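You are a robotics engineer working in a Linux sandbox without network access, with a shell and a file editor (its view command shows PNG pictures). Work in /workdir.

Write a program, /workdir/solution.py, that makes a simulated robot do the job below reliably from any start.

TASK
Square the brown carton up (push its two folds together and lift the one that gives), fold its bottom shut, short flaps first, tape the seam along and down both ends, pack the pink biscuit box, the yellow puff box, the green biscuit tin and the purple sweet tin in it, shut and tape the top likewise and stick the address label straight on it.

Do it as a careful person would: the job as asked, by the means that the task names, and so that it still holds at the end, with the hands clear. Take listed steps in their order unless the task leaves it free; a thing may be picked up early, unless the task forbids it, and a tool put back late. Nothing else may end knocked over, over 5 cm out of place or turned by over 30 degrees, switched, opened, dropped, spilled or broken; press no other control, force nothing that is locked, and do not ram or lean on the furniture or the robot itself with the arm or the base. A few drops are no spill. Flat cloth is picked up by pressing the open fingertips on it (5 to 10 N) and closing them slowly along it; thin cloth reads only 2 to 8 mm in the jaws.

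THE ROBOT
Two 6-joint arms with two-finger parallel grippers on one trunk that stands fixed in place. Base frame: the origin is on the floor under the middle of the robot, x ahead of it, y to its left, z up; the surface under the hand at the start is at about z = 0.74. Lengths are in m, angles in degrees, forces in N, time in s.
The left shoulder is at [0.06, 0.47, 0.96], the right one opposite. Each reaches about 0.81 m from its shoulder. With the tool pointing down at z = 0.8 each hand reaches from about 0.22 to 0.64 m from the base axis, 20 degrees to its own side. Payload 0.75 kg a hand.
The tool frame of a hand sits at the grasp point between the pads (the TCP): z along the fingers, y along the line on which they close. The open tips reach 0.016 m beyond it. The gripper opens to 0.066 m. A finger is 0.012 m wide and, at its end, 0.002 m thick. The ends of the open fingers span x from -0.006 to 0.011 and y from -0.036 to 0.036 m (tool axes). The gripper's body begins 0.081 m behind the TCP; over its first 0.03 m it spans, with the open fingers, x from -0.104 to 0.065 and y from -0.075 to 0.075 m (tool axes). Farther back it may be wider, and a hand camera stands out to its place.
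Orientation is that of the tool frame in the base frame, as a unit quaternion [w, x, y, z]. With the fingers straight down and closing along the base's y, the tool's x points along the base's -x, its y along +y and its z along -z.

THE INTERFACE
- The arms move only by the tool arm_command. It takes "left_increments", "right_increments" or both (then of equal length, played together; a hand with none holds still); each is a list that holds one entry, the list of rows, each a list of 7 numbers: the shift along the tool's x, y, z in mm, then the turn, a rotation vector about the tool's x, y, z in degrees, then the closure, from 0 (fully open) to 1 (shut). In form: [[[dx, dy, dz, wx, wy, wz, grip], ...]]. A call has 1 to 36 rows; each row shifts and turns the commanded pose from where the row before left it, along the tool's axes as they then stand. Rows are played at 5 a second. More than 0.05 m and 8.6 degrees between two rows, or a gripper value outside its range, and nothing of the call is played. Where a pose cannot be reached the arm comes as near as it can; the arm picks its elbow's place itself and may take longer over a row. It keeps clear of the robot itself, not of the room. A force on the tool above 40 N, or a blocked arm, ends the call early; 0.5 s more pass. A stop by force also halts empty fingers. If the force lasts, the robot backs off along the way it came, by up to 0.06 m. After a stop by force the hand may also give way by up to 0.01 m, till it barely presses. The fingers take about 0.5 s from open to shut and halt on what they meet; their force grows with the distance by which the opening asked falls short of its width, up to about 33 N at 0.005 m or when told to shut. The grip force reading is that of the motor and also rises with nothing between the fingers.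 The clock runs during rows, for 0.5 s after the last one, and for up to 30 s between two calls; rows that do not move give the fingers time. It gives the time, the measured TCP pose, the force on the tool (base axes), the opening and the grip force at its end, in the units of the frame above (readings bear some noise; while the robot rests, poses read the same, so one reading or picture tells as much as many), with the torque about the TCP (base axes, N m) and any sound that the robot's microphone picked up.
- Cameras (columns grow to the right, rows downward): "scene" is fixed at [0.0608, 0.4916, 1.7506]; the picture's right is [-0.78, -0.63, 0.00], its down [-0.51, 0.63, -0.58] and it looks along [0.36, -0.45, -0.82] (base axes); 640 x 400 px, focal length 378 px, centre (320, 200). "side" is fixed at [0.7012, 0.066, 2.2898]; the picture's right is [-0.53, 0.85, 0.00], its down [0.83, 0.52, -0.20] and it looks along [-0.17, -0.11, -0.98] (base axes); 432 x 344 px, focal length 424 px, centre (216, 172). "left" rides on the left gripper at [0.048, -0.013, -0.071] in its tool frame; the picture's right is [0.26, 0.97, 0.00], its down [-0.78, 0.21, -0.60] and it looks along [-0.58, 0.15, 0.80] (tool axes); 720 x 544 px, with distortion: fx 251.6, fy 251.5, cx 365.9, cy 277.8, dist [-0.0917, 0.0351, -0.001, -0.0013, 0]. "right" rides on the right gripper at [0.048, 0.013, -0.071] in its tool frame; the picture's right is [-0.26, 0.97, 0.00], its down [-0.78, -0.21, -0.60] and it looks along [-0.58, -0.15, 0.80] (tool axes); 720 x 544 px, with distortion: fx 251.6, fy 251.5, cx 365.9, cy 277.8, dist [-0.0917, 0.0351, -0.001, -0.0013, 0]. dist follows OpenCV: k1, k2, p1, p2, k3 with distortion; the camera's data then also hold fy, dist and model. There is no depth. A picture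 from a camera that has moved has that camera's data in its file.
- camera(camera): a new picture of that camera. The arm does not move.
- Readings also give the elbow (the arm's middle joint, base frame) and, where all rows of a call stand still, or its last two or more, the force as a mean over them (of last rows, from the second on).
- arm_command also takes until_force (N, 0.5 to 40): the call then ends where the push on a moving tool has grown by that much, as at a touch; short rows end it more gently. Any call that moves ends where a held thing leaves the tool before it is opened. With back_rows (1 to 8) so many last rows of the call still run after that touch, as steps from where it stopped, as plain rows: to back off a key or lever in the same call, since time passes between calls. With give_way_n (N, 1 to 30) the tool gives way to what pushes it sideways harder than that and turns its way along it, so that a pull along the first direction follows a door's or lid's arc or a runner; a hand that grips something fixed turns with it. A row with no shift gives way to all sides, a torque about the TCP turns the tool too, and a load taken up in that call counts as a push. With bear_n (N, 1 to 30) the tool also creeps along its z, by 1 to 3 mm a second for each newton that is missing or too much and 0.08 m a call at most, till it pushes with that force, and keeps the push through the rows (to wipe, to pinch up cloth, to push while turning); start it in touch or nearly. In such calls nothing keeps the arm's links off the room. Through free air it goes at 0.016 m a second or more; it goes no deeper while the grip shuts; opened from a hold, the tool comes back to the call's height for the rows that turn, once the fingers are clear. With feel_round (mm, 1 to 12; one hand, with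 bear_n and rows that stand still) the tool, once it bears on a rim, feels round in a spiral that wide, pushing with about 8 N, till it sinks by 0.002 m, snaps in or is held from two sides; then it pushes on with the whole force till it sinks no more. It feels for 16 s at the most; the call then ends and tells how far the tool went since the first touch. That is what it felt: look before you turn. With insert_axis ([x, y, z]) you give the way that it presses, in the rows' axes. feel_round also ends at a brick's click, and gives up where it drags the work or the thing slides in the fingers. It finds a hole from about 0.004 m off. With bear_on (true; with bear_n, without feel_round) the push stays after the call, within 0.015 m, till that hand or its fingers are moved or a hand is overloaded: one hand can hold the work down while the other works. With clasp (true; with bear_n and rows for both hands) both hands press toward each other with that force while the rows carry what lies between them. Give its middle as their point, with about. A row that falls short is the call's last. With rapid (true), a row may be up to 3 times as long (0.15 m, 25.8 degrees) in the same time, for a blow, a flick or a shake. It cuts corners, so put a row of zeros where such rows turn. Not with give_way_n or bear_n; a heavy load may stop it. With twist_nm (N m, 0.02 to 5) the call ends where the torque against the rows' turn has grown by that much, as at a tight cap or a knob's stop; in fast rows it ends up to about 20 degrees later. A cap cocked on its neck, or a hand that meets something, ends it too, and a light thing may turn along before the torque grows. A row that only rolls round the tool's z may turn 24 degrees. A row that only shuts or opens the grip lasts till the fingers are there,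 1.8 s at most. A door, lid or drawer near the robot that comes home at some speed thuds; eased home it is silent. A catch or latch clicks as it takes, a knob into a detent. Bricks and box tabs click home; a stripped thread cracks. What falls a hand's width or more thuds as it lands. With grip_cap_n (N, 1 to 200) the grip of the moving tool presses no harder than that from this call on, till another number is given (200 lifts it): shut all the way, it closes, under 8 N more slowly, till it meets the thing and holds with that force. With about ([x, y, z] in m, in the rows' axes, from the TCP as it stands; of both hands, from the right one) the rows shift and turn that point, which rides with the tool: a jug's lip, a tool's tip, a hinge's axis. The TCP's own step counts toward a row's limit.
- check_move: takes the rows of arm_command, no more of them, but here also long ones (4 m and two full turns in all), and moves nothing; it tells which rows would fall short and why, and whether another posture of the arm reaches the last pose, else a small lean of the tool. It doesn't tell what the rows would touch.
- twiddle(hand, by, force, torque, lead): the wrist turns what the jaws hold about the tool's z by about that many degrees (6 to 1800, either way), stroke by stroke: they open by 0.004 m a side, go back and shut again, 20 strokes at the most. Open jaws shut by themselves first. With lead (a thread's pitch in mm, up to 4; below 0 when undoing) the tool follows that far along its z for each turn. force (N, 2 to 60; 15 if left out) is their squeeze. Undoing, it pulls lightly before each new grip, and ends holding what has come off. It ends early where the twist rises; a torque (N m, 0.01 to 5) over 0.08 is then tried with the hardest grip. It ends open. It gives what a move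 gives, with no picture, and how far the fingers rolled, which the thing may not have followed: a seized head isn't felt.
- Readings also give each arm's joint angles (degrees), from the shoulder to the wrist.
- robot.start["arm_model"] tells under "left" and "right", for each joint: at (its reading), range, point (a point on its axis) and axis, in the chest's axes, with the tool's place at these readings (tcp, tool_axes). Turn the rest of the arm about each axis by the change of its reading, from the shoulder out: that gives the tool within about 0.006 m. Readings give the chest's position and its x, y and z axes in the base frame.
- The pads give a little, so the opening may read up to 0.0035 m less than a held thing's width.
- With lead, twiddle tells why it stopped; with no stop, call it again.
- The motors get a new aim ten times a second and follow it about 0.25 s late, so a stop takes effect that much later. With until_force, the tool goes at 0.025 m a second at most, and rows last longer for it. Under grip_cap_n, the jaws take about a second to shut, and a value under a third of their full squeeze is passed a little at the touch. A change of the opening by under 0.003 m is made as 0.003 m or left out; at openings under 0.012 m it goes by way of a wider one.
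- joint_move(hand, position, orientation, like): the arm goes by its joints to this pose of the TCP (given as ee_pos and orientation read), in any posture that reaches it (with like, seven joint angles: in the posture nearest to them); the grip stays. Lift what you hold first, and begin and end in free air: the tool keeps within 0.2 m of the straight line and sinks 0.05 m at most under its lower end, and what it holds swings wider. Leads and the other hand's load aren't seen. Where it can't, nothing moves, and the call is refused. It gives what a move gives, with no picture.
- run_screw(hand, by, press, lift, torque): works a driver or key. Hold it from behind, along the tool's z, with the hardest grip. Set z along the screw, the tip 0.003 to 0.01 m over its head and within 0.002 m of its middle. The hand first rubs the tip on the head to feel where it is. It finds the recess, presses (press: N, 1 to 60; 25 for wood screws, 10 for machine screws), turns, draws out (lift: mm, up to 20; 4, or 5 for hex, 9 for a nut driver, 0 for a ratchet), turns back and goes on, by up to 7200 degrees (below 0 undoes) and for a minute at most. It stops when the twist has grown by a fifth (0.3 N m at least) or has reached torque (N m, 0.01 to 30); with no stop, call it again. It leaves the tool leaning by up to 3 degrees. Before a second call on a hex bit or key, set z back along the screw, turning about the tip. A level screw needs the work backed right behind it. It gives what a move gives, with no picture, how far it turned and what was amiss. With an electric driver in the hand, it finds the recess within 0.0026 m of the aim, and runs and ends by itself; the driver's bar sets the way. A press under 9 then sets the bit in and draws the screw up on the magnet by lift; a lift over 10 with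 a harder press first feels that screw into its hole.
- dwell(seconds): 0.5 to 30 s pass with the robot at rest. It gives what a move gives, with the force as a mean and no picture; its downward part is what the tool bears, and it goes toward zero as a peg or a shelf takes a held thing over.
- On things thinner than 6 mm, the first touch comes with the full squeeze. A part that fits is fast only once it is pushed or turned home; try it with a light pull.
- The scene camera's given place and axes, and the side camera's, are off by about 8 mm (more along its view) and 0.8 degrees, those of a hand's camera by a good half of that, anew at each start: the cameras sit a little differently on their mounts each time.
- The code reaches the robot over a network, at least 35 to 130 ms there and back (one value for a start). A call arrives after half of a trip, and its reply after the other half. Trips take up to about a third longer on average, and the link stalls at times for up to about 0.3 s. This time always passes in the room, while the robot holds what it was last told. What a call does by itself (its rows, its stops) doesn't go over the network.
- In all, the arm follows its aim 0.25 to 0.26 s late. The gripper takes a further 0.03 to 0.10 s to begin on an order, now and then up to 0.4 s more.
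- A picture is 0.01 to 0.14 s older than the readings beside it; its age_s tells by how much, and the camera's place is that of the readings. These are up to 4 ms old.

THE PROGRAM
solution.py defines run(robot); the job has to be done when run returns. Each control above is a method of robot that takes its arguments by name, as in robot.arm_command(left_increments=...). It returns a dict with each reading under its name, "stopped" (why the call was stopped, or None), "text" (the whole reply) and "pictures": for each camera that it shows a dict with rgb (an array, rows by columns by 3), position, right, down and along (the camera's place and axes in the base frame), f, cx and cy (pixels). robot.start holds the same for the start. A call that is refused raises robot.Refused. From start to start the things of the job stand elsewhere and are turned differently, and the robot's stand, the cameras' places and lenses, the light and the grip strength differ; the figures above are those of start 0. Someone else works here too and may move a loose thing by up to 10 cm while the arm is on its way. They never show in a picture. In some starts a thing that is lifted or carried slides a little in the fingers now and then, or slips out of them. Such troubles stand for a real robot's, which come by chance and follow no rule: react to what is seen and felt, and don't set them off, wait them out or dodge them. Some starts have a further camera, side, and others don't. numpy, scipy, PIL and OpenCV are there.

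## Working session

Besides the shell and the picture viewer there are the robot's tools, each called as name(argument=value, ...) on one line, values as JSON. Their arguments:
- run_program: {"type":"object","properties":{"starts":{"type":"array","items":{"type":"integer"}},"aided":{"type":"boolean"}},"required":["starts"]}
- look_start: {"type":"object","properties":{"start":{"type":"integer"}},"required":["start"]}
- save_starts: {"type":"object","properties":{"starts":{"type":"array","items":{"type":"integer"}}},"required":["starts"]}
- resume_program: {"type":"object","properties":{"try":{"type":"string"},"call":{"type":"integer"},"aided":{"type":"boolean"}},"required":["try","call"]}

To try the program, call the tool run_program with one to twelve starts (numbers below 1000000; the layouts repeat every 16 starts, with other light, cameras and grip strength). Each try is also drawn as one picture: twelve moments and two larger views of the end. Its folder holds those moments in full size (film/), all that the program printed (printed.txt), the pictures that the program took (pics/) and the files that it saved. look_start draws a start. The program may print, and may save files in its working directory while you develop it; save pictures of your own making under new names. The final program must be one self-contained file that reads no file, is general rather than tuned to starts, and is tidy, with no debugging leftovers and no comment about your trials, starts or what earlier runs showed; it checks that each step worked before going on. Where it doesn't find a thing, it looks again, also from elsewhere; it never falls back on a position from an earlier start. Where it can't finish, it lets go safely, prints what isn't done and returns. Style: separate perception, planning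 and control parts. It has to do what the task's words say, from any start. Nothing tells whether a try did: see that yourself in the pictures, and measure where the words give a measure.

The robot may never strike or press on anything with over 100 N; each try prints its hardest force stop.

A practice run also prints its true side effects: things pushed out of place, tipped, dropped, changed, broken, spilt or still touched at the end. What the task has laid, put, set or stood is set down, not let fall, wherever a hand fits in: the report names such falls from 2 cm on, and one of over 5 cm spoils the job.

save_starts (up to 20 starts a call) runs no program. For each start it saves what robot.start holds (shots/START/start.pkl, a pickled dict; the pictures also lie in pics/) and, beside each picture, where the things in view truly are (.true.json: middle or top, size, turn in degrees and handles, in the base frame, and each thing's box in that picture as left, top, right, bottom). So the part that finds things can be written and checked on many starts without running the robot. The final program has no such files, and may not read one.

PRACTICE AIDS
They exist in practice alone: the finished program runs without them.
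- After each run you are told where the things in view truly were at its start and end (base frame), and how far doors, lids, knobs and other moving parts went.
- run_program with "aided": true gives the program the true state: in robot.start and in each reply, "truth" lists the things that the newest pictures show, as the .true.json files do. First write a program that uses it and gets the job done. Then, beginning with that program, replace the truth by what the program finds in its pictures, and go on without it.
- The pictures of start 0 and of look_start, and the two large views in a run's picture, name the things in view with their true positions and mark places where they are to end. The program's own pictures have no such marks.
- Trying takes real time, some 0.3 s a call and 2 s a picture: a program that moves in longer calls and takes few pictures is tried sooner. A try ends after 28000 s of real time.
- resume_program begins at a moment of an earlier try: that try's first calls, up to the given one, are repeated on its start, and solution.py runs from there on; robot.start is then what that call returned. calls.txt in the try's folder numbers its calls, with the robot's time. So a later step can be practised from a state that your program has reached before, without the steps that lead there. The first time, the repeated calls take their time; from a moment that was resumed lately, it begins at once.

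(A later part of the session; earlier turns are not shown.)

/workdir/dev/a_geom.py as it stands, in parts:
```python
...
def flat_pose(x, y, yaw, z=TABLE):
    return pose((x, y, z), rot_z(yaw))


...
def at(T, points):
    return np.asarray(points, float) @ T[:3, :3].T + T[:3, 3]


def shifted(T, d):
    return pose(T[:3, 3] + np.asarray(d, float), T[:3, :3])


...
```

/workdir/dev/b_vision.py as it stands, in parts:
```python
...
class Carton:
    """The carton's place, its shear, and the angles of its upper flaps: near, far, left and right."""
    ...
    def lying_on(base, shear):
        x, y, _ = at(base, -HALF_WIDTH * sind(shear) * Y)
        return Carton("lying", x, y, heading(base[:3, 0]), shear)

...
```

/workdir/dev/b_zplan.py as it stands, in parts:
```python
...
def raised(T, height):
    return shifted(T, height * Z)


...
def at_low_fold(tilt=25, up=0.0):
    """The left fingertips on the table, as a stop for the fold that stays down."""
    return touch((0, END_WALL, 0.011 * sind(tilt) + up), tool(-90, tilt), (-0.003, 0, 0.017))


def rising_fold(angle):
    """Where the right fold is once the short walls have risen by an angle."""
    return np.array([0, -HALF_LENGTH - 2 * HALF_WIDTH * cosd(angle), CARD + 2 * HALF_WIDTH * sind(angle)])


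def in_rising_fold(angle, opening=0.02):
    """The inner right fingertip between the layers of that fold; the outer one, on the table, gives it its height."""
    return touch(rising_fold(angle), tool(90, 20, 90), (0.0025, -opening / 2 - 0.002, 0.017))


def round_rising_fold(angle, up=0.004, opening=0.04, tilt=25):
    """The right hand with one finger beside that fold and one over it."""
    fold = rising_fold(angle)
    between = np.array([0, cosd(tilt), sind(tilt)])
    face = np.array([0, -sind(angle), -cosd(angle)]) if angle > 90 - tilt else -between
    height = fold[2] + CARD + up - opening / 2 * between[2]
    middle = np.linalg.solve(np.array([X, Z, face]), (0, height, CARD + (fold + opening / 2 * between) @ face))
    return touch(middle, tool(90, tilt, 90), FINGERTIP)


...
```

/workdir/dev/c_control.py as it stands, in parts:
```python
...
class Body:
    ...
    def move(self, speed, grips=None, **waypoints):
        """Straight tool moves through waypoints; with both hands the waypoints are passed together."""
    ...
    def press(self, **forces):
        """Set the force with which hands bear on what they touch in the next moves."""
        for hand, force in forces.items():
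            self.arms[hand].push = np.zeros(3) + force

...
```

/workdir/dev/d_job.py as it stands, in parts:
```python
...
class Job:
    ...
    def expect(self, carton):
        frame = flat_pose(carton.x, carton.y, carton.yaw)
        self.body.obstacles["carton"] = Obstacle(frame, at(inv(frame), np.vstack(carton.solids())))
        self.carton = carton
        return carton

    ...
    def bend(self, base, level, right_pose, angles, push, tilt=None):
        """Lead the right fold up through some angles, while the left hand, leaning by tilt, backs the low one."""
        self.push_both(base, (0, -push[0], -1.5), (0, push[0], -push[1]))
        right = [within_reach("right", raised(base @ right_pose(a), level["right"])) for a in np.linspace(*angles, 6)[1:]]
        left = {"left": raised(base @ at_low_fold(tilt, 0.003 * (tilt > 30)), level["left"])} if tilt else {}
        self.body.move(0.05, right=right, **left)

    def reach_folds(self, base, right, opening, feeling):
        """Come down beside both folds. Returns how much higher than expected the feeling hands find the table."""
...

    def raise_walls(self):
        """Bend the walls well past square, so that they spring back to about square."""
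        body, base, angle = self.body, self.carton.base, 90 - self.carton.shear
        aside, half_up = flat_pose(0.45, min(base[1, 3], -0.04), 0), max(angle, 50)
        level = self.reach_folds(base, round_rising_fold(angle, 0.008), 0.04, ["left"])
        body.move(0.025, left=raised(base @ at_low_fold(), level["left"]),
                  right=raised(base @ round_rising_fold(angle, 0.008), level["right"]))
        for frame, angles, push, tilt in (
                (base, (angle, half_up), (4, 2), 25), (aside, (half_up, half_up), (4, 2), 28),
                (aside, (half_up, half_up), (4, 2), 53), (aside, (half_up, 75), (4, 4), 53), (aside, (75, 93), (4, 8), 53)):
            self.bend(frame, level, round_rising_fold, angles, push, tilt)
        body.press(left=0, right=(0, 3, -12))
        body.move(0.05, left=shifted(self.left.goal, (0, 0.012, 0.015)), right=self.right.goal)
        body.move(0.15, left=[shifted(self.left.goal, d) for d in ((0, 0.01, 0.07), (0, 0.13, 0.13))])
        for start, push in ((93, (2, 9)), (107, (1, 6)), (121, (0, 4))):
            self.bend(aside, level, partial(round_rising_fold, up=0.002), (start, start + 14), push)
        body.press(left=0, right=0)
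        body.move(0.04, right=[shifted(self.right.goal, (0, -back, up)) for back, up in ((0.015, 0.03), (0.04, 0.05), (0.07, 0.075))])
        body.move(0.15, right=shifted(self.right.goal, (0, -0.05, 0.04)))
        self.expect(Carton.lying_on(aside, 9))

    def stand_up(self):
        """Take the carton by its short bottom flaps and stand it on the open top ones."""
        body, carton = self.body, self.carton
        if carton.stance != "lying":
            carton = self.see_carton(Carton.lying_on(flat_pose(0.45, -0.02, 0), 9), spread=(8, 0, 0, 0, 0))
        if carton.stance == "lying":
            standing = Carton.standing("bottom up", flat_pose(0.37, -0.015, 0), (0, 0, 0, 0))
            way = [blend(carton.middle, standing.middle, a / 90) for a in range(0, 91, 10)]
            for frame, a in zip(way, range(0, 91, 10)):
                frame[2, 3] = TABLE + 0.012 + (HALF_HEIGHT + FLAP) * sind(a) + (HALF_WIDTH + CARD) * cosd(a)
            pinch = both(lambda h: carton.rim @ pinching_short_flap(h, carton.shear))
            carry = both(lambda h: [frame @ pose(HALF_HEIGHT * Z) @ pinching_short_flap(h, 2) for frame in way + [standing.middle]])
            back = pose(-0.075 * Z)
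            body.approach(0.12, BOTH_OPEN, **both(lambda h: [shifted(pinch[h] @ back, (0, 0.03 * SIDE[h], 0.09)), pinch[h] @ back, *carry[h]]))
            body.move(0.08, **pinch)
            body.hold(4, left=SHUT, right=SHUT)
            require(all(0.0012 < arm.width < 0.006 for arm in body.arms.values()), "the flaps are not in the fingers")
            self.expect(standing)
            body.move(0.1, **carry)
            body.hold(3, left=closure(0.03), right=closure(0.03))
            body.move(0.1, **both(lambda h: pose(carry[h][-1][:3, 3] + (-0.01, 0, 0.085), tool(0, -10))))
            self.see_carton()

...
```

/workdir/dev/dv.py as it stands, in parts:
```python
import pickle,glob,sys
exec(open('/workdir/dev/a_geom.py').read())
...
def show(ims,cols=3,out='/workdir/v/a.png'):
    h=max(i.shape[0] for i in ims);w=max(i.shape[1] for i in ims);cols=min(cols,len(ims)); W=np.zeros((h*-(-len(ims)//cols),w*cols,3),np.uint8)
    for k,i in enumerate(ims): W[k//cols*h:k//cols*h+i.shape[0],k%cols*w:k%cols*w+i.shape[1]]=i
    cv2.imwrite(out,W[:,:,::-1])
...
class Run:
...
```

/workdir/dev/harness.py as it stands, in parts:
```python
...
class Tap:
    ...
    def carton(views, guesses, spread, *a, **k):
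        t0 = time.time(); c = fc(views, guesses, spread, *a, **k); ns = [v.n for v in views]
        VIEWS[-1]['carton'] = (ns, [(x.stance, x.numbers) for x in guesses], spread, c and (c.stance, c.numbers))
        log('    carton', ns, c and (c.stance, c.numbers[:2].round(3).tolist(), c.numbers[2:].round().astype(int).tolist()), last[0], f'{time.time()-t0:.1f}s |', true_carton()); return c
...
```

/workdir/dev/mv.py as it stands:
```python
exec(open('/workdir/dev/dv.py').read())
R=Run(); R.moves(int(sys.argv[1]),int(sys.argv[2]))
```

resume_program(try="085_start2", call=110, aided=true)

```text
start 2: the program ran to its end; ended at 306 s after 142 calls; force stops 0; side effects: none; picture: runs/086_start2/film.png
truly, at the start (base frame, m): brown carton middle [0.45, 0.045, 0.742], turned -90.0 degrees; pink biscuit box middle [0.372, 0.39, 0.766], turned -90.0 degrees; brown carton inside top [0.407, 0.045, 0.818], turned -90.0 degrees; yellow puff box middle [0.468, 0.39, 0.766], turned -90.0 degrees; green biscuit tin middle [0.372, 0.282, 0.766], turned -90.0 degrees; purple sweet tin middle [0.468, 0.282, 0.766], turned -90.0 degrees; address label middle [0.654, -0.345, 0.815], turned -90.0 degrees; order board middle [0.42, 0.345, 0.744], turned -90.0 degrees; brown carton back bottom flap middle [0.363, -0.105, 0.751], turned to 0.0 degrees (shut 90.0, open 0.0); brown carton front bottom flap middle [0.363, 0.045, 0.742], turned to 0.0 degrees (shut 90.0, open 0.0); brown carton left bottom flap middle [0.367, 0.08, 0.748], turned to 0.0 degrees (shut 90.0, open 0.0); brown carton right bottom flap middle [0.367, -0.14, 0.744], turned to -0.0 degrees (shut 90.0, open 0.0); brown carton back wall middle [0.45, -0.105, 0.751], turned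 to 178.0 degrees (shut 90.0, open 0.0); brown carton left wall middle [0.45, 0.08, 0.748], turned to 2.0 degrees (shut 90.0, open 0.0); brown carton right wall middle [0.45, -0.14, 0.744], turned to 2.0 degrees (shut 90.0, open 0.0); brown carton back top flap middle [0.536, -0.105, 0.751], turned to 0.0 degrees (shut 90.0, open 0.0)
truly, at the end (base frame, m): brown carton middle [0.423, -0.295, 0.782], turned -57.0 degrees; pink biscuit box middle [0.372, 0.39, 0.766], turned -90.0 degrees; brown carton inside top [0.372, -0.296, 0.853], turned -57.0 degrees; yellow puff box middle [0.468, 0.39, 0.766], turned -90.0 degrees; green biscuit tin middle [0.372, 0.282, 0.766], turned -90.0 degrees; purple sweet tin middle [0.468, 0.282, 0.766], turned -90.0 degrees; address label middle [0.654, -0.345, 0.815], turned -90.0 degrees; brown carton back bottom flap middle [0.319, -0.297, 0.924], turned to 0.1 degrees (shut 90.0, open 0.0); brown carton back wall middle [0.391, -0.249, 0.925], turned to 89.7 degrees (shut 90.0, open 0.0); brown carton right bottom flap middle [0.395, -0.405, 0.892], turned to 0.0 degrees (shut 90.0, open 0.0); brown carton right wall middle [0.464, -0.359, 0.894], turned to 90.3 degrees (shut 90.0, open 0.0); brown carton right top flap middle [0.533, -0.314, 0.894], turned to 0.0 degrees (shut 90.0, open 0.0); brown carton back top flap middle [0.463, -0.202, 0.926], turned to 0.0 degrees (shut 90.0, open 0.0); brown carton front bottom flap middle [0.351, -0.343, 0.781], turned to 1.3 degrees (shut 90.0, open 0.0); blue tape gun middle [0.46, -0.37, 0.769], turned 10.0 degrees; brown carton left bottom flap middle [0.281, -0.231, 0.812], turned to 1.2 degrees (shut 90.0, open 0.0)
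truly, parts that move: brown carton back bottom flap turns from 90 (shut) to 0 (open) degrees: 0 at the start, 0 to 0.1 on the way, 0.1 at the end; brown carton front bottom flap turns from 90 (shut) to 0 (open) degrees: 0 at the start, 0 to 1.3 on the way, 1.3 at the end; brown carton left bottom flap turns from 90 (shut) to 0 (open) degrees: 0 at the start, 0 to 1.2 on the way, 1.2 at the end; brown carton right bottom flap turns from 90 (shut) to 0 (open) degrees: -0 at the start, -0 to -0 on the way, 0 at the end; brown carton back wall turns from 90 (shut) to 0 (open) degrees: 178 at the start, 45 to 178 on the way, 89.7 at the end; brown carton left wall turns from 90 (shut) to 0 (open) degrees: 2 at the start, 2 to 135 on the way, 75.3 at the end; brown carton right wall turns from 90 (shut) to 0 (open) degrees: 2 at the start, 2 to 135 on the way, 90.3 at the end; brown carton back top flap turns from 90 (shut) to 0 (open) degrees: 0 at the start, 0 to 0 on the way, 0 at the end
Trouble in trying to square the carton up: the carton is not seen as it should be
```

```bash
cd /workdir/dev; W=150 ./lg
```

```text
086_start2/
== 2 square the carton up
 > square_up call 110 t=155
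 carton [113, 114] ('lying', [0.446, -0.033], [-1, 87, 0, 0, 0, 0]) (314, 2, 100) 0.4s | mid [ 0.45 -0.03 0.746] yaw 0.0 tilt 0 lw=2 
 > pop_open call 114 t=159
 snap 126 bend mid [ 0.45 -0.028 0.752] yaw 0.0 tilt 0 lw=2 [0.448, -0.138, 0.756]
 snap 128 bend mid [ 0.448 -0.028 0.752] yaw 0.0 tilt 0 lw=2 [0.446, -0.137, 0.756]
 snap 130 bend mid [ 0.448 -0.028 0.752] yaw 0.0 tilt 0 lw=2 [0.447, -0.137, 0.756]
 snap 132 bend mid [ 0.448 -0.028 0.752] yaw 0.0 tilt 0 lw=2 [0.446, -0.137, 0.756]
 snap 134 bend mid [ 0.448 -0.028 0.759] yaw 0.0 tilt 0 lw=2 [0.446, -0.137, 0.772]
 snap 136 bend mid [ 0.449 -0.028 0.762] yaw 0.0 tilt 0 lw=2 [0.448, -0.136, 0.778]
 snap 138 bend mid [ 0.456 -0.025 0.778] yaw 0.0 tilt 0 lw=2 [0.462, -0.131, 0.817]
 snap 140 bend mid [ 0.45 -0.028 0.746] yaw 0.0 tilt 0 lw=2 [0.449, -0.137, 0.742]
 carton [144, 145] ('lying', [0.447, -0.031], [-1, 87, 0, 0, 0, 0]) (318, 2, 100) 0.5s | mid [ 0.45 -0.029 0.746] yaw 0.0 tilt 0 lw=2 
 > drag_flat call 145 t=187
 carton [158, 159] ('lying', [0.449, -0.046], [-1, 87, 0, 0, 0, 0]) (313, 2, 100) 0.5s | mid [ 0.45 -0.036 0.746] yaw 0.0 tilt 0 lw=2 
 > pop_open call 159 t=202
 snap 171 bend mid [ 0.45 -0.033 0.752] yaw 0.0 tilt 0 lw=2 [0.451, -0.146, 0.756]
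 snap 173 bend mid [ 0.45 -0.034 0.752] yaw 0.0 tilt 0 lw=2 [0.451, -0.147, 0.756]
 snap 175 bend mid [ 0.45 -0.034 0.752] yaw 0.0 tilt 0 lw=2 [0.451, -0.147, 0.756]
 snap 177 bend mid [ 0.45 -0.033 0.755] yaw 0.0 tilt 0 lw=9 [0.449, -0.147, 0.751]
 snap 179 bend mid [ 0.45 -0.032 0.764] yaw 0.0 tilt 0 lw=16 [0.45, -0.146, 0.761]
 snap 181 bend mid [ 0.45 -0.03 0.768] yaw 0.0 tilt 0 lw=20 [0.451, -0.145, 0.765]
 snap 183 bend mid [ 0.452 -0.017 0.794] yaw 0.0 tilt 0 lw=42 [0.456, -0.133, 0.791]
 snap 185 bend mid [ 0.453 -0.045 0.798] yaw 0.0 tilt 0 lw=46 [0.457, -0.192, 0.795]
 snap 187 bend mid [ 0.452 -0.04 0.804] yaw 0.0 tilt 0 lw=52 [0.458, -0.188, 0.8]
 snap 189 bend mid [ 0.453 -0.034 0.824] yaw 2.0 tilt 3 lw=89 [0.457, -0.145, 0.818]
 snap 191 bend mid [ 0.455 -0.074 0.808] yaw 3.0 tilt 3 lw=55 [0.46, -0.186, 0.802]
 snap 193 bend mid [ 0.456 -0.08 0.805] yaw 3.0 tilt 3 lw=51 [0.46, -0.192, 0.799]
 snap 195 bend mid [ 0.456 -0.05 0.802] yaw 3.0 tilt 3 lw=48 [0.461, -0.132, 0.797]
 snap 197 bend mid [ 0.454 -0.067 0.772] yaw 3.0 tilt 3 lw=20 [0.455, -0.146, 0.766]
 carton [201, 202] ('lying', [0.45, -0.038], [0, 70, 0, 0, 0, 0]) (211, 0, 100) 0.5s | mid [ 0.453 -0.035 0.768] yaw 1.0 tilt 0 lw=19 
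 > raise_walls call 202 t=245
 snap 211 bend mid [ 0.456 -0.016 0.798] yaw 2.0 tilt 0 lw=45 [0.458, -0.127, 0.795]
 snap 213 bend mid [ 0.458 -0.078 0.796] yaw 0.0 tilt 0 lw=44 [0.457, -0.189, 0.794]
 snap 215 bend mid [ 0.456 -0.082 0.8 ] yaw 1.0 tilt 2 lw=46 [0.458, -0.193, 0.795]
 snap 217 bend mid [ 0.456 -0.055 0.818] yaw 1.0 tilt 2 lw=71 [0.458, -0.167, 0.813]
 snap 219 bend mid [ 0.456 -0.028 0.823] yaw 1.0 tilt 2 lw=93 [0.457, -0.14, 0.819]
 snap 223 bend mid [ 0.456 -0.009 0.816] yaw 1.0 tilt 0 lw=105 [0.457, -0.121, 0.817]
 snap 225 bend mid [ 0.45 -0.022 0.799] yaw 2.0 tilt 0 lw=132 [0.454, -0.132, 0.8]
 snap 227 bend mid [ 0.462 -0.005 0.796] yaw 0.0 tilt 0 lw=135 [0.462, -0.116, 0.798]
 carton [232, 233] None (38, 241, 100) 0.7s | mid [ 0.442 -0.122 0.908] yaw 21.0 tilt 55 lw=97 
 carton [237, 238] None (35, 205, 100) 0.7s | mid [ 0.434 -0.164 0.942] yaw -36.0 tilt 81 lw=74 
 carton [242, 243] None (39, 165, 100) 0.6s | mid [ 0.528 -0.163 0.923] yaw 12.0 tilt 80 lw~74 
 TROUBLE 243 the carton is not seen as it should be [('square_up', 1331), ('see_carton', 1319)]
 243 l p [0.431 0.134 1.056] err [ 0.1 -0.5 -1.9] F [5.5, -3.3, 0.6] w 0.066
 243 r p [ 0.432 -0.238 1.053] err [ 1.4 0.8 -4.8] F [4.1, 1.0, -0.7] w 0.066
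 > let_go call 243 t=292
 > park call 251 t=302
== 2 square the carton up
gave up
end 252 305.6 mid [ 0.406 -0.272 0.854] yaw 33.0 tilt 21 lw~75 
```

```bash
cd /workdir/dev; python3 mv.py 115 141 | cut -c1-200; python3 mv.py 160 182 | cut -c1-200; python3 mv.py 216 236 | cut -c1-200
```

```text
115 162 ('reach_folds', 1369)  | l [0.429 0.182 0.869] e[0 0 0] P[0 0 0] w0.066 | r [ 0.426 -0.228  0.878] e[-1  0 -1] P[0 0 0] w0.0198
116 163 ('reach_folds', 1369)  | l [0.428 0.181 0.766] e[-1 -1  1] P[0 0 0] w0.066 | r [ 0.428 -0.227  0.775] e[0 1 0] P[0 0 0] w0.0198
117 164 ('reach_folds', 1372)  | l [0.427 0.181 0.763] e[-1 -1  0] P[0 0 0] w0.066 | r [ 0.428 -0.227  0.772] e[ 1  1 -2] P[0 0 0] w0.0198
118 165 ('reach_folds', 1372)  | l [0.427 0.181 0.76 ] e[-1  0  0] P[0 0 0] w0.066 | r [ 0.427 -0.228  0.769] e[ 0  0 -2] P[0 0 0] w0.0198
119 166 ('reach_folds', 1372)  | l [0.426 0.182 0.757] e[-2  0 -1] P[0 0 0] w0.0657 | r [ 0.427 -0.228  0.767] e[ 0  0 -1] P[0 0 0] w0.0198
120 166 ('reach_folds', 1372)  | l [0.427 0.182 0.757] e[-2  0  2] P[0 0 0] w0.065 | r [ 0.427 -0.229  0.765] e[ 0 -1 -1] P[0 0 0] w0.0198
121 167 ('reach_folds', 1372)  | r [ 0.427 -0.229  0.762] e[ 0  0 -1] P[0 0 0] w0.0198
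122 168 ('reach_folds', 1372)  | r [ 0.427 -0.229  0.76 ] e[ 0 -1 -1] P[0 0 0] w0.0201
123 169 ('reach_folds', 1372)  | r [ 0.427 -0.229  0.759] e[-1 -1  1] P[0 0 0] w0.0198
124 170 ('pop_open', 1386)  | l [0.426 0.164 0.757] e[-2 -2  0] P[ 0 -5 -2] w0.066 | r [ 0.426 -0.21   0.76 ] e[-2  2  1] P[ 0  5 -2] w0.0198
125 172 ('bend', 1365)  | l [0.426 0.164 0.757] e[-2 -2  0] P[ 0 -5 -2] w0.066 | r [ 0.425 -0.209  0.777] e[-2  1 -5] P[0 5 0] w0.0208
127 172 ('bend', 1365)  | l [0.426 0.164 0.758] e[-2 -2  0] P[ 0 -9 -2] w0.066 | r [ 0.423 -0.208  0.778] e[-5  2 -5] P[0 9 0] w0.0211
129 173 ('bend', 1365)  | l [0.426 0.164 0.758] e[-2 -2  0] P[  0 -12  -2] w0.066 | r [ 0.423 -0.207  0.778] e[-5  2 -4] P[ 0 12 -1] w0.0215
131 174 ('bend', 1365)  | l [0.426 0.163 0.758] e[-2 -2  1] P[  0 -15  -2] w0.066 | r [ 0.421 -0.207  0.778] e[-6  2 -6] P[ 0 15 -1] w0.0218
133 175 ('bend', 1365)  | l [0.426 0.163 0.758] e[-2 -2  0] P[  0 -15  -2] w0.066 | r [ 0.422 -0.206  0.797] e[-5 -3 -8] P[ 0 15 -2] w0.0221
135 176 ('bend', 1365)  | l [0.426 0.163 0.758] e[-2 -2  0] P[  0 -11  -2] w0.0657 | r [ 0.424 -0.205  0.805] e[-3 -6 -9] P[ 0 11 -2] w0.0221
137 178 ('bend', 1365)  | l [0.427 0.164 0.758] e[-2 -2  0] P[ 0 -7 -2] w0.0653 | r [ 0.442 -0.198  0.853] e[ 14 -30  -6] P[ 0  7 -2] w0.0228
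139 182 ('bend', 1365)  | l [0.427 0.165 0.758] e[-1 -1  0] P[ 0 -3 -2] w0.0653 | r [ 0.426 -0.208  0.761] e[-2  3 -1] P[0 3 0] w0.0205
141 184 ('pop_open', 1399)  | l [0.428 0.181 0.855] e[ 0  0 -3] P[0 0 0] w0.066 | r [ 0.425 -0.227  0.858] e[-2  0 -4] P[0 0 0] w0.0198
160 205 ('reach_folds', 1369)  | l [0.433 0.169 0.869] e[0 0 0] P[0 0 0] w0.066 | r [ 0.427 -0.242  0.876] e[ 0  0 -2] P[0 0 0] w0.0168
161 207 ('reach_folds', 1369)  | l [0.432 0.168 0.765] e[-2  0 -1] P[0 0 0] w0.066 | r [ 0.429 -0.242  0.774] e[ 1  0 -1] P[0 0 0] w0.0168
162 208 ('reach_folds', 1372)  | l [0.431 0.169 0.762] e[-2  1 -1] P[0 0 0] w0.066 | r [ 0.429 -0.243  0.772] e[ 1  0 -1] P[0 0 0] w0.0168
163 209 ('reach_folds', 1372)  | l [0.431 0.169 0.76 ] e[-2  1 -1] P[0 0 0] w0.066 | r [ 0.429 -0.242  0.77 ] e[ 1  0 -1] P[0 0 0] w0.0168
164 210 ('reach_folds', 1372)  | l [0.431 0.169 0.758] e[-2  0 -1] P[0 0 0] w0.066 | r [ 0.428 -0.243  0.766] e[ 0 -1 -2] P[0 0 0] w0.0168
165 210 ('reach_folds', 1372)  | l [0.432 0.169 0.758] e[-2  1  2] P[0 0 0] w0.0653 | r [ 0.429 -0.243  0.764] e[ 1  0 -1] P[0 0 0] w0.0168
166 211 ('reach_folds', 1372)  | r [ 0.429 -0.243  0.763] e[1 0 0] P[0 0 0] w0.0168
167 212 ('reach_folds', 1372)  | r [ 0.429 -0.243  0.76 ] e[ 1  0 -1] P[0 0 0] w0.0168
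168 213 ('reach_folds', 1372)  | r [ 0.429 -0.243  0.759] e[1 0 1] P[0 0 0] w0.0172
169 214 ('pop_open', 1386)  | l [0.435 0.165 0.758] e[ 2 12  0] P[ 0 -5 -2] w0.0644 | r [ 0.426 -0.224  0.759] e[-2  2  1] P[ 0  5 -2] w0.0168
170 215 ('bend', 1365)  | l [0.433 0.156 0.758] e[0 3 0] P[ 0 -5 -2] w0.066 | r [ 0.424 -0.219  0.779] e[-4  4 -3] P[0 5 0] w0.0175
172 216 ('bend', 1365)  | l [0.434 0.155 0.758] e[1 2 0] P[ 0 -9 -2] w0.066 | r [ 0.424 -0.22   0.78 ] e[-4  4 -2] P[0 9 0] w0.0182
174 217 ('bend', 1365)  | l [0.434 0.155 0.758] e[1 2 0] P[  0 -12  -2] w0.066 | r [ 0.423 -0.219  0.78 ] e[-5  5 -2] P[ 0 12 -1] w0.0182
176 218 ('bend', 1365)  | l [0.433 0.154 0.758] e[0 1 0] P[  0 -17  -2] w0.066 | r [ 0.422 -0.218  0.781] e[-6  5 -4] P[ 0 17 -1] w0.0188
178 219 ('bend', 1365)  | l [0.434 0.154 0.758] e[1 1 0] P[  0 -17  -2] w0.066 | r [ 0.422 -0.215  0.799] e[-6  3 -6] P[ 0 17 -2] w0.0191
180 220 ('bend', 1365)  | l [0.434 0.154 0.758] e[1 1 0] P[  0 -11  -2] w0.066 | r [ 0.423 -0.213  0.808] e[-5  1 -7] P[ 0 11 -2] w0.0185
182 222 ('bend', 1365)  | l [0.434 0.154 0.758] e[1 1 0] P[ 0 -7 -2] w0.0657 | r [ 0.43  -0.188  0.858] e[ 1 -5 -2] P[ 0  7 -2] w0.0182
216 263 ('bend', 1365)  | l [0.453 0.095 0.756] e[ 3  6 -2] P[ 0 -4 -2] w0.066 | r [ 0.454 -0.181  0.906] e[ 2 -2  5] P[ 0  4 -4] w0.0399
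218 264 ('bend', 1365)  | l [0.453 0.095 0.756] e[ 3  6 -2] P[ 0 -4 -2] w0.066 | r [ 0.453 -0.129  0.916] e[ 0  6 10] P[ 0  4 -8] w0.0389
220 266 ('raise_walls', 1414)  | l [0.45  0.101 0.771] e[ 0  0 -2] P[0 0 0] w0.066 | r [ 0.453 -0.129  0.916] e[ 0  6 10] P[  0   3 -12] w0.0389
221 268 ('raise_walls', 1415)  | l [0.45  0.232 0.903] e[0 1 0] P[0 0 0] w0.066
222 269 ('bend', 1365)  | r [ 0.452 -0.091  0.912] e[ 0 11 14] P[ 0  2 -9] w0.0383
224 271 ('bend', 1365)  | r [ 0.449 -0.071  0.878] e[-4  2 -5] P[ 0  1 -6] w0.0396
226 272 ('bend', 1365)  | r [ 0.459 -0.052  0.873] e[ 6 -3 13] P[ 0  0 -4] w0.0396
228 276 ('raise_walls', 1419)  | r [ 0.452 -0.117  0.931] e[ 0  3 -4] P[0 0 0] w0.0399
229 277 ('raise_walls', 1420)  | r [ 0.453 -0.167  0.973] e[ 1  3 -3] P[0 0 0] w0.0399
230 280 ('see_carton', 1314)  | l [0.372 0.058 1.03 ] e[-2 -1 -5] P[0 0 0] w0.066 | r [ 0.375 -0.16   1.031] e[ 1  2 -3] P[0 0 0] w0.066
231 280 ('see_carton', 1316)  | l [0.374 0.059 1.031] e[ 0  0 -4] P[0 0 0] w0.066 | r [ 0.375 -0.16   1.031] e[ 1  2 -3] P[0 0 0] w0.066
234 283 ('see_carton', 1314)  | l [0.342 0.019 1.092] e[-1  0 -2] P[0 0 0] w0.066
235 284 ('see_carton', 1314)  | r [ 0.348 -0.114  1.092] e[ 0  0 -6] P[0 0 0] w0.066
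236 285 ('see_carton', 1316)  | l [0.342 0.019 1.093] e[-1  0 -1] P[0 0 0] w0.066 | r [ 0.348 -0.114  1.092] e[ 0  0 -5] P[0 0 0] w0.066<string>:57: DeprecationWarning: Pickle, copy, and deepcopy support will be removed from itertools in Python 3.14.
<string>:57: DeprecationWarning: Pickle, copy, and deepcopy support will be removed from itertools in Python 3.14.
<string>:57: DeprecationWarning: Pickle, copy, and deepcopy support will be removed from itertools in Python 3.14.
```

```bash
cd /workdir/dev; rm -f /workdir/v/a.png; python3 - <<'E'
exec(open('/workdir/dev/dv.py').read())
r=Run('086')
ims=[cv2.resize((255*(cv2.imread(r.pic[n])[::-1,::-1,::-1]/255.)**0.7).astype(np.uint8),None,fx=0.55,fy=0.55,interpolation=cv2.INTER_AREA) for n in (132,177,223,227,232,233)]
show(ims,3)
E
```

```text
<string>:57: DeprecationWarning: Pickle, copy, and deepcopy support will be removed from itertools in Python 3.14.
```

View /workdir/v/a.png

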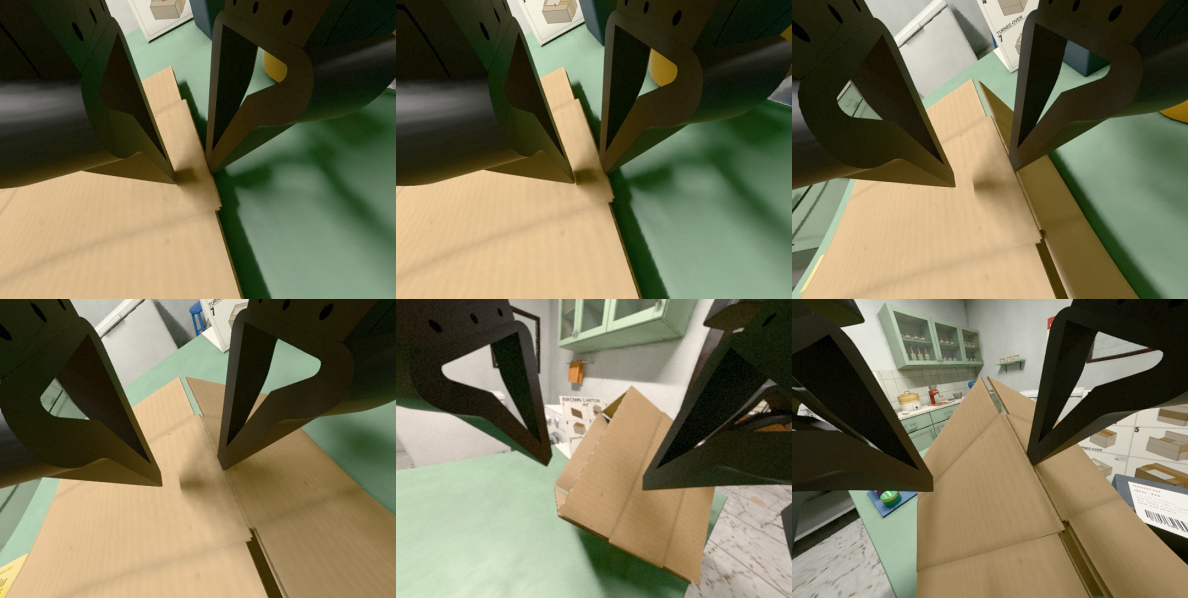

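```bash
cd /workdir/dev; sed -i 's/^import pickle,glob,sys/import pickle,glob,sys,warnings; warnings.simplefilter("ignore")/' dv.py; python3 mv.py 203 218 | cut -c1-200; rm -f /workdir/v/a.png; python3 - <<'E'
exec(open('/workdir/dev/dv.py').read())
r=Run('086')
ims=[cv2.resize((255*(cv2.imread(r.pic[n])[::-1,::-1,::-1][120:480,180:600]/255.)**0.7).astype(np.uint8),None,fx=0.8,fy=0.8,interpolation=cv2.INTER_AREA) for n in (211,213,215,217,219,225)]
show(ims,3)
for a in (20,50,75,93,107,121,135):
    T=round_rising_fold(a); print(a, rising_fold(a), (at(T,[(0.0025,-0.02,0.017),(0.0025,0.02,0.017)])-rising_fold(a)).round(4).tolist())
E
```

```text
203 248 ('reach_folds', 1369)  | l [0.449 0.172 0.87 ] e[1 0 1] P[0 0 0] w0.066 | r [ 0.452 -0.226  0.921] e[-1 -1 -3] P[0 0 0] w0.0399
204 249 ('reach_folds', 1369)  | l [0.448 0.171 0.768] e[0 0 2] P[0 0 0] w0.066 | r [ 0.454 -0.225  0.821] e[0 1 0] P[0 0 0] w0.0399
205 250 ('reach_folds', 1372)  | l [0.447 0.172 0.763] e[-1  0  0] P[0 0 0] w0.066
206 251 ('reach_folds', 1372)  | l [0.447 0.172 0.76 ] e[-2  1 -1] P[0 0 0] w0.066
207 252 ('reach_folds', 1372)  | l [0.447 0.172 0.757] e[-2  1 -1] P[0 0 0] w0.066
208 252 ('reach_folds', 1372)  | l [0.447 0.172 0.757] e[-2  1  2] P[0 0 0] w0.0653
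209 254 ('raise_walls', 1407)  | l [0.45  0.158 0.758] e[1 3 0] P[0 0 0] w0.066 | r [ 0.452 -0.21   0.81 ] e[-2 -1 -3] P[0 0 0] w0.0399
210 256 ('bend', 1365)  | l [0.45  0.157 0.758] e[1 1 0] P[ 0 -4 -2] w0.066 | r [ 0.456 -0.168  0.871] e[ 3 -5 -1] P[ 0  4 -2] w0.0406
212 259 ('bend', 1365)  | l [0.458 0.096 0.758] e[ 8 12  1] P[ 0 -4 -2] w0.066 | r [ 0.453 -0.231  0.87 ] e[ 0  4 -2] P[ 0  4 -2] w0.0403
214 261 ('bend', 1365)  | l [0.454 0.095 0.756] e[ 4  6 -2] P[ 0 -4 -2] w0.066 | r [ 0.454 -0.234  0.871] e[1 1 0] P[ 0  4 -2] w0.0403
216 263 ('bend', 1365)  | l [0.453 0.095 0.756] e[ 3  6 -2] P[ 0 -4 -2] w0.066 | r [ 0.454 -0.181  0.906] e[ 2 -2  5] P[ 0  4 -4] w0.0399
218 264 ('bend', 1365)  | l [0.453 0.095 0.756] e[ 3  6 -2] P[ 0 -4 -2] w0.066 | r [ 0.453 -0.129  0.916] e[ 0  6 10] P[ 0  4 -8] w0.0389
20 [ 0.    -0.251  0.055] [[0.0, 0.0005, -0.0094], [0.0, 0.0368, 0.0075]]
50 [ 0.    -0.206  0.118] [[0.0, 0.0005, -0.0094], [0.0, 0.0368, 0.0075]]
75 [ 0.    -0.149  0.148] [[0.0, -0.0011, -0.0094], [0.0, 0.0351, 0.0075]]
93 [ 0.    -0.102  0.153] [[0.0, -0.004, -0.0094], [0.0, 0.0323, 0.0075]]
107 [ 0.    -0.066  0.147] [[0.0, -0.0065, -0.0094], [0.0, 0.0297, 0.0075]]
121 [ 0.    -0.033  0.132] [[0.0, -0.0097, -0.0094], [0.0, 0.0265, 0.0075]]
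135 [ 0.    -0.004  0.11 ] [[0.0, -0.0144, -0.0094], [0.0, 0.0219, 0.0075]]
```

View /workdir/v/a.png

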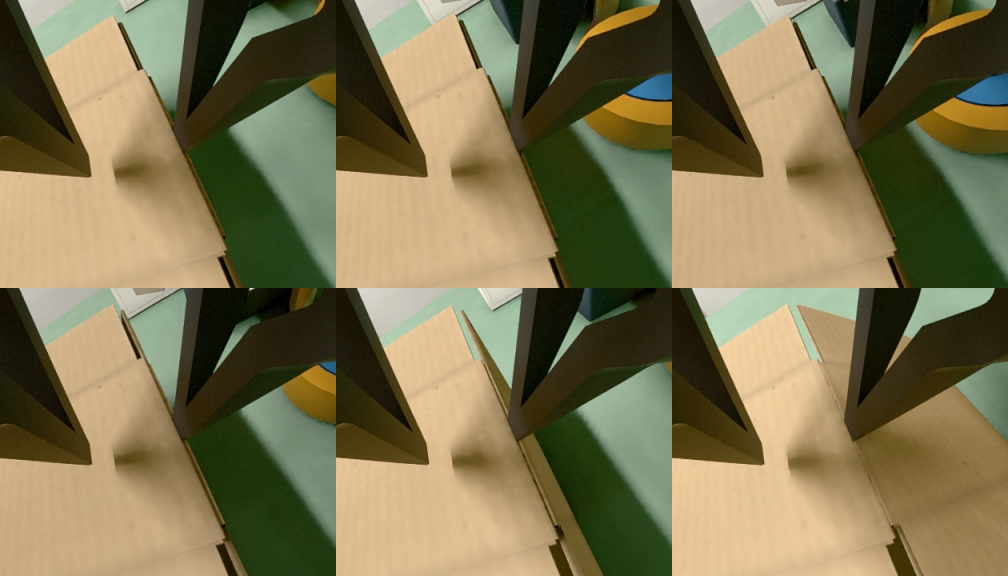

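```bash
cd /workdir/dev; python3 - <<'E'
p=open('b_zplan.py').read()
p=p.replace("(0.0025, -opening / 2 - 0.002, 0.017))","(0.0025, opening / 2 + 0.002, 0.017))")
p=p.replace("def round_rising_fold(angle, up=0.004, opening=0.04, tilt=25):","def round_rising_fold(angle, up=0.0, opening=0.055, tilt=25):")
open('b_zplan.py','w').write(p)
d=open('d_job.py').read()
a=d.index('    def raise_walls'); b=d.index('    def stand_up')
d=d[:a]+'''    def raise_walls(self):
        """Bend the walls well past square, so that they spring back to about square."""
        body, base, angle = self.body, self.carton.base, 90 - self.carton.shear
        aside, half_up = flat_pose(0.45, min(base[1, 3], -0.04), 0), max(angle, 50)
        level = self.reach_folds(base, round_rising_fold(angle, 0.008), 0.055, ["left"])
        body.move(0.025, left=raised(base @ at_low_fold(), level["left"]),
                  right=raised(base @ round_rising_fold(angle, 0.008), level["right"]))
        for frame, angles, push, tilt in (
                (base, (angle, angle), (4, 1), 25), (base, (angle, half_up), (7, 3), 25),
                (aside, (half_up, half_up), (7, 3), 28), (aside, (half_up, half_up), (7, 3), 53),
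                (aside, (half_up, 72), (7, 5), 53), (aside, (72, 90), (5, 8), 53)):
            self.bend(frame, level, round_rising_fold, angles, push, tilt)
        body.press(left=0, right=(0, 4, -12))
        body.move(0.05, left=shifted(self.left.goal, (0, 0.012, 0.015)), right=self.right.goal)
        body.move(0.15, left=[shifted(self.left.goal, d) for d in ((0, 0.01, 0.07), (0, 0.13, 0.13))])
        for angles, push in (((90, 107), (3, 9)), ((107, 121), (1, 6)), ((121, 136), (0, 4)), ((136, 97), (0, 3))):
            self.bend(aside, level, round_rising_fold, angles, push)
        body.press(left=0, right=0)
        body.move(0.05, right=[shifted(self.right.goal, (0, -back, up)) for back, up in ((0.01, 0.012), (0.06, 0.016))])
        body.move(0.15, right=shifted(self.right.goal, (0, -0.02, 0.07)))
        self.expect(Carton.lying_on(aside, 9))

'''+d[b:]
open('d_job.py','w').write(d)
E
./mk 'TRIES=1; STOP=5; RESUME="/workdir/runs/078_start2/state_110.pkl"; FILM=("bend",); FILM_CAMS=("right",)'
```

```text
(no output)
```

resume_program(try="086_start2", call=110, aided=true)

```text
start 2: the program ran to its end; ended at 287 s after 110 calls; force stops 0; side effects: none; picture: runs/087_start2/film.png
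truly, at the start (base frame, m): brown carton middle [0.45, 0.045, 0.742], turned -90.0 degrees; pink biscuit box middle [0.372, 0.39, 0.766], turned -90.0 degrees; brown carton inside top [0.407, 0.045, 0.818], turned -90.0 degrees; yellow puff box middle [0.468, 0.39, 0.766], turned -90.0 degrees; green biscuit tin middle [0.372, 0.282, 0.766], turned -90.0 degrees; purple sweet tin middle [0.468, 0.282, 0.766], turned -90.0 degrees; address label middle [0.654, -0.345, 0.815], turned -90.0 degrees; order board middle [0.42, 0.345, 0.744], turned -90.0 degrees; brown carton back bottom flap middle [0.363, -0.105, 0.751], turned to 0.0 degrees (shut 90.0, open 0.0); brown carton front bottom flap middle [0.363, 0.045, 0.742], turned to 0.0 degrees (shut 90.0, open 0.0); brown carton left bottom flap middle [0.367, 0.08, 0.748], turned to 0.0 degrees (shut 90.0, open 0.0); brown carton right bottom flap middle [0.367, -0.14, 0.744], turned to -0.0 degrees (shut 90.0, open 0.0); brown carton back wall middle [0.45, -0.105, 0.751], turned to 178.0 degrees (shut 90.0, open 0.0); brown carton left wall middle [0.45, 0.08, 0.748], turned to 2.0 degrees (shut 90.0, open 0.0); brown carton right wall middle [0.45, -0.14, 0.744], turned to 2.0 degrees (shut 90.0, open 0.0); brown carton back top flap middle [0.536, -0.105, 0.751], turned to 0.0 degrees (shut 90.0, open 0.0)
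truly, at the end (base frame, m): brown carton middle [0.364, -0.075, 0.864], turned -50.0 degrees; pink biscuit box middle [0.372, 0.39, 0.766], turned -90.0 degrees; brown carton inside top [0.422, -0.025, 0.906], turned -50.0 degrees; yellow puff box middle [0.468, 0.39, 0.766], turned -90.0 degrees; green biscuit tin middle [0.372, 0.282, 0.766], turned -90.0 degrees; purple sweet tin middle [0.468, 0.282, 0.766], turned -90.0 degrees; address label middle [0.654, -0.345, 0.815], turned -90.0 degrees; brown carton front bottom flap middle [0.363, -0.075, 0.95], turned to -1.4 degrees (shut 90.0, open 0.0); brown carton left bottom flap middle [0.375, 0.031, 0.905], turned to 95.4 degrees (shut 90.0, open 0.0); brown carton back bottom flap middle [0.482, 0.025, 0.95], turned to -1.4 degrees (shut 90.0, open 0.0); brown carton left wall middle [0.351, 0.06, 0.864], turned to 89.7 degrees (shut 90.0, open 0.0); brown carton right bottom flap middle [0.47, -0.082, 0.904], turned to 96.4 degrees (shut 90.0, open 0.0); brown carton back wall middle [0.482, 0.024, 0.864], turned to 90.3 degrees (shut 90.0, open 0.0); brown carton right wall middle [0.495, -0.111, 0.864], turned to 89.7 degrees (shut 90.0, open 0.0); brown carton left top flap middle [0.351, 0.06, 0.782], turned to 0.0 degrees (shut 90.0, open 0.0); brown carton front top flap middle [0.364, -0.075, 0.778], turned to 0.0 degrees (shut 90.0, open 0.0)
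truly, parts that move: brown carton back bottom flap turns from 90 (shut) to 0 (open) degrees: 0 at the start, -1.5 to 0 on the way, -1.4 at the end; brown carton front bottom flap turns from 90 (shut) to 0 (open) degrees: 0 at the start, -1.5 to 0.5 on the way, -1.4 at the end; brown carton left bottom flap turns from 90 (shut) to 0 (open) degrees: 0 at the start, -0.3 to 164.9 on the way, 95.4 at the end; brown carton right bottom flap turns from 90 (shut) to 0 (open) degrees: -0 at the start, -0 to 166.2 on the way, 96.4 at the end; brown carton back wall turns from 90 (shut) to 0 (open) degrees: 178 at the start, 45 to 178 on the way, 90.3 at the end; brown carton left wall turns from 90 (shut) to 0 (open) degrees: 2 at the start, 2 to 135 on the way, 89.7 at the end; brown carton right wall turns from 90 (shut) to 0 (open) degrees: 2 at the start, 2 to 135 on the way, 89.7 at the end; brown carton back top flap turns from 90 (shut) to 0 (open) degrees: 0 at the start, 0 to 1.2 on the way, 1.2 at the end
The carton is packed, taped and labelled.
```

```bash
cd /workdir/dev; W=190 ./lg
```

```text
087_start2/
== 2 square the carton up
 > square_up call 110 t=155
 carton [113, 114] ('lying', [0.446, -0.033], [0, 87, 0, 0, 0, 0]) (316, 2, 100) 0.5s | mid [ 0.45 -0.03 0.746] yaw 0.0 tilt 0 lw=2 
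 > pop_open call 114 t=158
 snap 123 bend mid [ 0.449 -0.031 0.753] yaw 0.0 tilt 0 lw=2 [0.447, -0.142, 0.759]
 snap 125 bend mid [ 0.449 -0.03 0.754] yaw 0.0 tilt 0 lw=4 [0.447, -0.142, 0.758]
 snap 127 bend mid [ 0.449 -0.03 0.756] yaw 0.0 tilt 0 lw=9 [0.446, -0.142, 0.754]
 snap 129 bend mid [ 0.45 -0.03 0.758] yaw 0.0 tilt 0 lw=11 [0.447, -0.142, 0.756]
 snap 131 bend mid [ 0.449 -0.028 0.768] yaw 0.0 tilt 0 lw=18 [0.446, -0.14, 0.765]
 snap 133 bend mid [ 0.45 -0.026 0.772] yaw 0.0 tilt 0 lw=22 [0.448, -0.138, 0.77]
 snap 135 bend mid [ 0.45 -0.01 0.797] yaw 0.0 tilt 0 lbf=2 lw=45 [0.449, -0.124, 0.795]
 snap 137 bend mid [ 0.452 -0.044 0.8 ] yaw 0.0 tilt 0 lbf=2 lw=48 [0.45, -0.194, 0.798]
 snap 139 bend mid [ 0.452 -0.04 0.806] yaw 0.0 tilt 0 lbf=2 lw=56 [0.451, -0.192, 0.803]
 snap 141 bend mid [ 0.456 -0.044 0.822] yaw -2.0 tilt 2 lbf=2 lw=87 [0.451, -0.155, 0.819]
 snap 143 bend mid [ 0.456 -0.08 0.808] yaw -2.0 tilt 2 lbf=2 lw=57 [0.452, -0.191, 0.804]
 snap 145 bend mid [ 0.456 -0.085 0.804] yaw -2.0 tilt 2 lbf=2 lw=52 [0.453, -0.197, 0.801]
 snap 147 bend mid [ 0.454 -0.046 0.804] yaw -2.0 tilt 2 lbf=2 lw=51 [0.449, -0.119, 0.8]
 snap 149 bend mid [ 0.454 -0.066 0.773] yaw -2.0 tilt 2 lw=22 [0.449, -0.137, 0.77]
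 carton [153, 154] ('lying', [0.45, -0.03], [-3, 67, 0, 0, 0, 0]) (216, 0, 100) 0.5s | mid [ 0.454 -0.027 0.771] yaw -2.0 tilt 0 lw=21 
 > raise_walls call 154 t=200
 snap 163 bend mid [ 0.452 -0.024 0.772] yaw -2.0 tilt 0 lw=23 [0.448, -0.136, 0.77]
 snap 165 bend mid [ 0.454 -0.005 0.802] yaw -2.0 tilt 1 lw=51 [0.451, -0.116, 0.8]
 snap 167 bend mid [ 0.456 -0.08 0.802] yaw 0.0 tilt 0 lw=52 [0.456, -0.191, 0.801]
 snap 169 bend mid [ 0.456 -0.081 0.805] yaw 1.0 tilt 1 lw=53 [0.457, -0.192, 0.802]
 snap 171 bend mid [ 0.454 -0.058 0.818] yaw 1.0 tilt 2 lw=74 [0.456, -0.17, 0.815]
 snap 173 bend mid [ 0.454 -0.036 0.822] yaw 1.0 tilt 2 lw=92 [0.456, -0.147, 0.819]
 snap 177 bend mid [ 0.453 -0.011 0.815] yaw 1.0 tilt 0 lw=108 [0.455, -0.123, 0.816]
 snap 179 bend mid [0.453 0.005 0.808] yaw 1.0 tilt 0 lw=121 [0.455, -0.106, 0.809]
 snap 181 bend mid [0.458 0.017 0.796] yaw 1.0 tilt 0 lw=135 [0.459, -0.094, 0.798]
 snap 183 bend mid [ 0.456 -0.022 0.816] yaw 1.0 tilt 0 lw=104 [0.457, -0.133, 0.817]
 carton [188, 189] ('lying', [0.454, -0.058], [0, 11, 0, 0, 0, 0]) (217, 16, 100) 0.6s | mid [ 0.457 -0.054 0.817] yaw 1.0 tilt 0 lw=78 
== 3 stand it bottom up
 > stand_up call 189 t=238
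 carton [199, 200] ('bottom up', [0.37, -0.018], [0, 2, 0, 1, -1, 5]) (212, 40, 100) 0.2s | mid [ 0.371 -0.014 0.864] yaw 0.0 tilt 90 lw=87 
== 4 fold the short flaps of the bottom
 > fold_short_flaps call 200 t=258
 carton [203, 204] ('bottom up', [0.37, -0.018], [0, 2, 0, 1, -1, 5]) (201, 42, 100) 0.2s | mid [ 0.371 -0.014 0.864] yaw 0.0 tilt 90 lw=87 
 ! 210 271.7 stopped in row 6 (left hand): the held thing left the tool
 carton [219, 220] ('bottom up', [0.424, -0.027], [41, 2, -1, -1, 94, 95]) (226, 27, 100) 0.4s | mid [ 0.423 -0.026 0.864] yaw 40.0 tilt 90 lbf=95 lw=90 rbf=96 
end 220 286.7 mid [ 0.423 -0.026 0.864] yaw 40.0 tilt 90 lbf=95 lw=90 rbf=96 
```

```bash
cd /workdir/dev; ./mk 'TRIES=1; STOP=10; FIRST=5; RESUME="/workdir/runs/087_start2/state_end.pkl"'
```

```text
(no output)
```

resume_program(try="087_start2", call=220, aided=true)

```text
start 2: the program ran to its end; ended at 509 s after 123 calls; force stops 0; side effects: none; picture: runs/088_start2/film.png
truly, at the start (base frame, m): brown carton middle [0.45, 0.045, 0.742], turned -90.0 degrees; pink biscuit box middle [0.372, 0.39, 0.766], turned -90.0 degrees; brown carton inside top [0.407, 0.045, 0.818], turned -90.0 degrees; yellow puff box middle [0.468, 0.39, 0.766], turned -90.0 degrees; green biscuit tin middle [0.372, 0.282, 0.766], turned -90.0 degrees; purple sweet tin middle [0.468, 0.282, 0.766], turned -90.0 degrees; address label middle [0.654, -0.345, 0.815], turned -90.0 degrees; order board middle [0.42, 0.345, 0.744], turned -90.0 degrees; brown carton back bottom flap middle [0.363, -0.105, 0.751], turned to 0.0 degrees (shut 90.0, open 0.0); brown carton front bottom flap middle [0.363, 0.045, 0.742], turned to 0.0 degrees (shut 90.0, open 0.0); brown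 carton left bottom flap middle [0.367, 0.08, 0.748], turned to 0.0 degrees (shut 90.0, open 0.0); brown carton right bottom flap middle [0.367, -0.14, 0.744], turned to -0.0 degrees (shut 90.0, open 0.0); brown carton back wall middle [0.45, -0.105, 0.751], turned to 178.0 degrees (shut 90.0, open 0.0); brown carton left wall middle [0.45, 0.08, 0.748], turned to 2.0 degrees (shut 90.0, open 0.0); brown carton right wall middle [0.45, -0.14, 0.744], turned to 2.0 degrees (shut 90.0, open 0.0); brown carton back top flap middle [0.536, -0.105, 0.751], turned to 0.0 degrees (shut 90.0, open 0.0)
truly, at the end (base frame, m): brown carton middle [0.46, -0.019, 0.79], turned -89.0 degrees; pink biscuit box middle [0.372, 0.39, 0.766], turned -90.0 degrees; brown carton inside top [0.384, -0.021, 0.748], turned -89.0 degrees; yellow puff box middle [0.468, 0.39, 0.766], turned -90.0 degrees; green biscuit tin middle [0.372, 0.282, 0.766], turned -90.0 degrees; purple sweet tin middle [0.468, 0.282, 0.766], turned -90.0 degrees; address label middle [0.654, -0.345, 0.815], turned -90.0 degrees; brown carton left top flap middle [0.381, 0.088, 0.872], turned to 0.0 degrees (shut 90.0, open 0.0); brown carton right top flap middle [0.387, -0.136, 0.872], turned to -0.0 degrees (shut 90.0, open 0.0); brown carton back top flap middle [0.285, -0.03, 0.869], turned to -35.8 degrees (shut 90.0, open 0.0); brown carton left wall middle [0.381, 0.088, 0.79], turned to 87.4 degrees (shut 90.0, open 0.0); brown carton right wall middle [0.386, -0.136, 0.79], turned to 87.4 degrees (shut 90.0, open 0.0); brown carton front top flap middle [0.48, -0.018, 0.871], turned to -30.8 degrees (shut 90.0, open 0.0); brown carton back wall middle [0.307, -0.029, 0.79], turned to 92.6 degrees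 (shut 90.0, open 0.0); brown carton left bottom flap middle [0.383, 0.05, 0.747], turned to 92.6 degrees (shut 90.0, open 0.0); brown carton right bottom flap middle [0.384, -0.098, 0.748], turned to 93.9 degrees (shut 90.0, open 0.0)
truly, parts that move: brown carton back bottom flap turns from 90 (shut) to 0 (open) degrees: 0 at the start, -1.5 to 90.5 on the way, 90.4 at the end; brown carton front bottom flap turns from 90 (shut) to 0 (open) degrees: 0 at the start, -1.5 to 90.5 on the way, 90.4 at the end; brown carton left bottom flap turns from 90 (shut) to 0 (open) degrees: 0 at the start, -0.3 to 164.9 on the way, 92.6 at the end; brown carton right bottom flap turns from 90 (shut) to 0 (open) degrees: -0 at the start, -0 to 166.2 on the way, 93.9 at the end; brown carton back wall turns from 90 (shut) to 0 (open) degrees: 178 at the start, 45 to 178 on the way, 92.6 at the end; brown carton left wall turns from 90 (shut) to 0 (open) degrees: 2 at the start, 2 to 135 on the way, 87.4 at the end; brown carton right wall turns from 90 (shut) to 0 (open) degrees: 2 at the start, 2 to 135 on the way, 87.4 at the end; brown carton back top flap turns from 90 (shut) to 0 (open) degrees: 0 at the start, -74.7 to 3 on the way, -35.8 at the end
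The carton is packed, taped and labelled.
```

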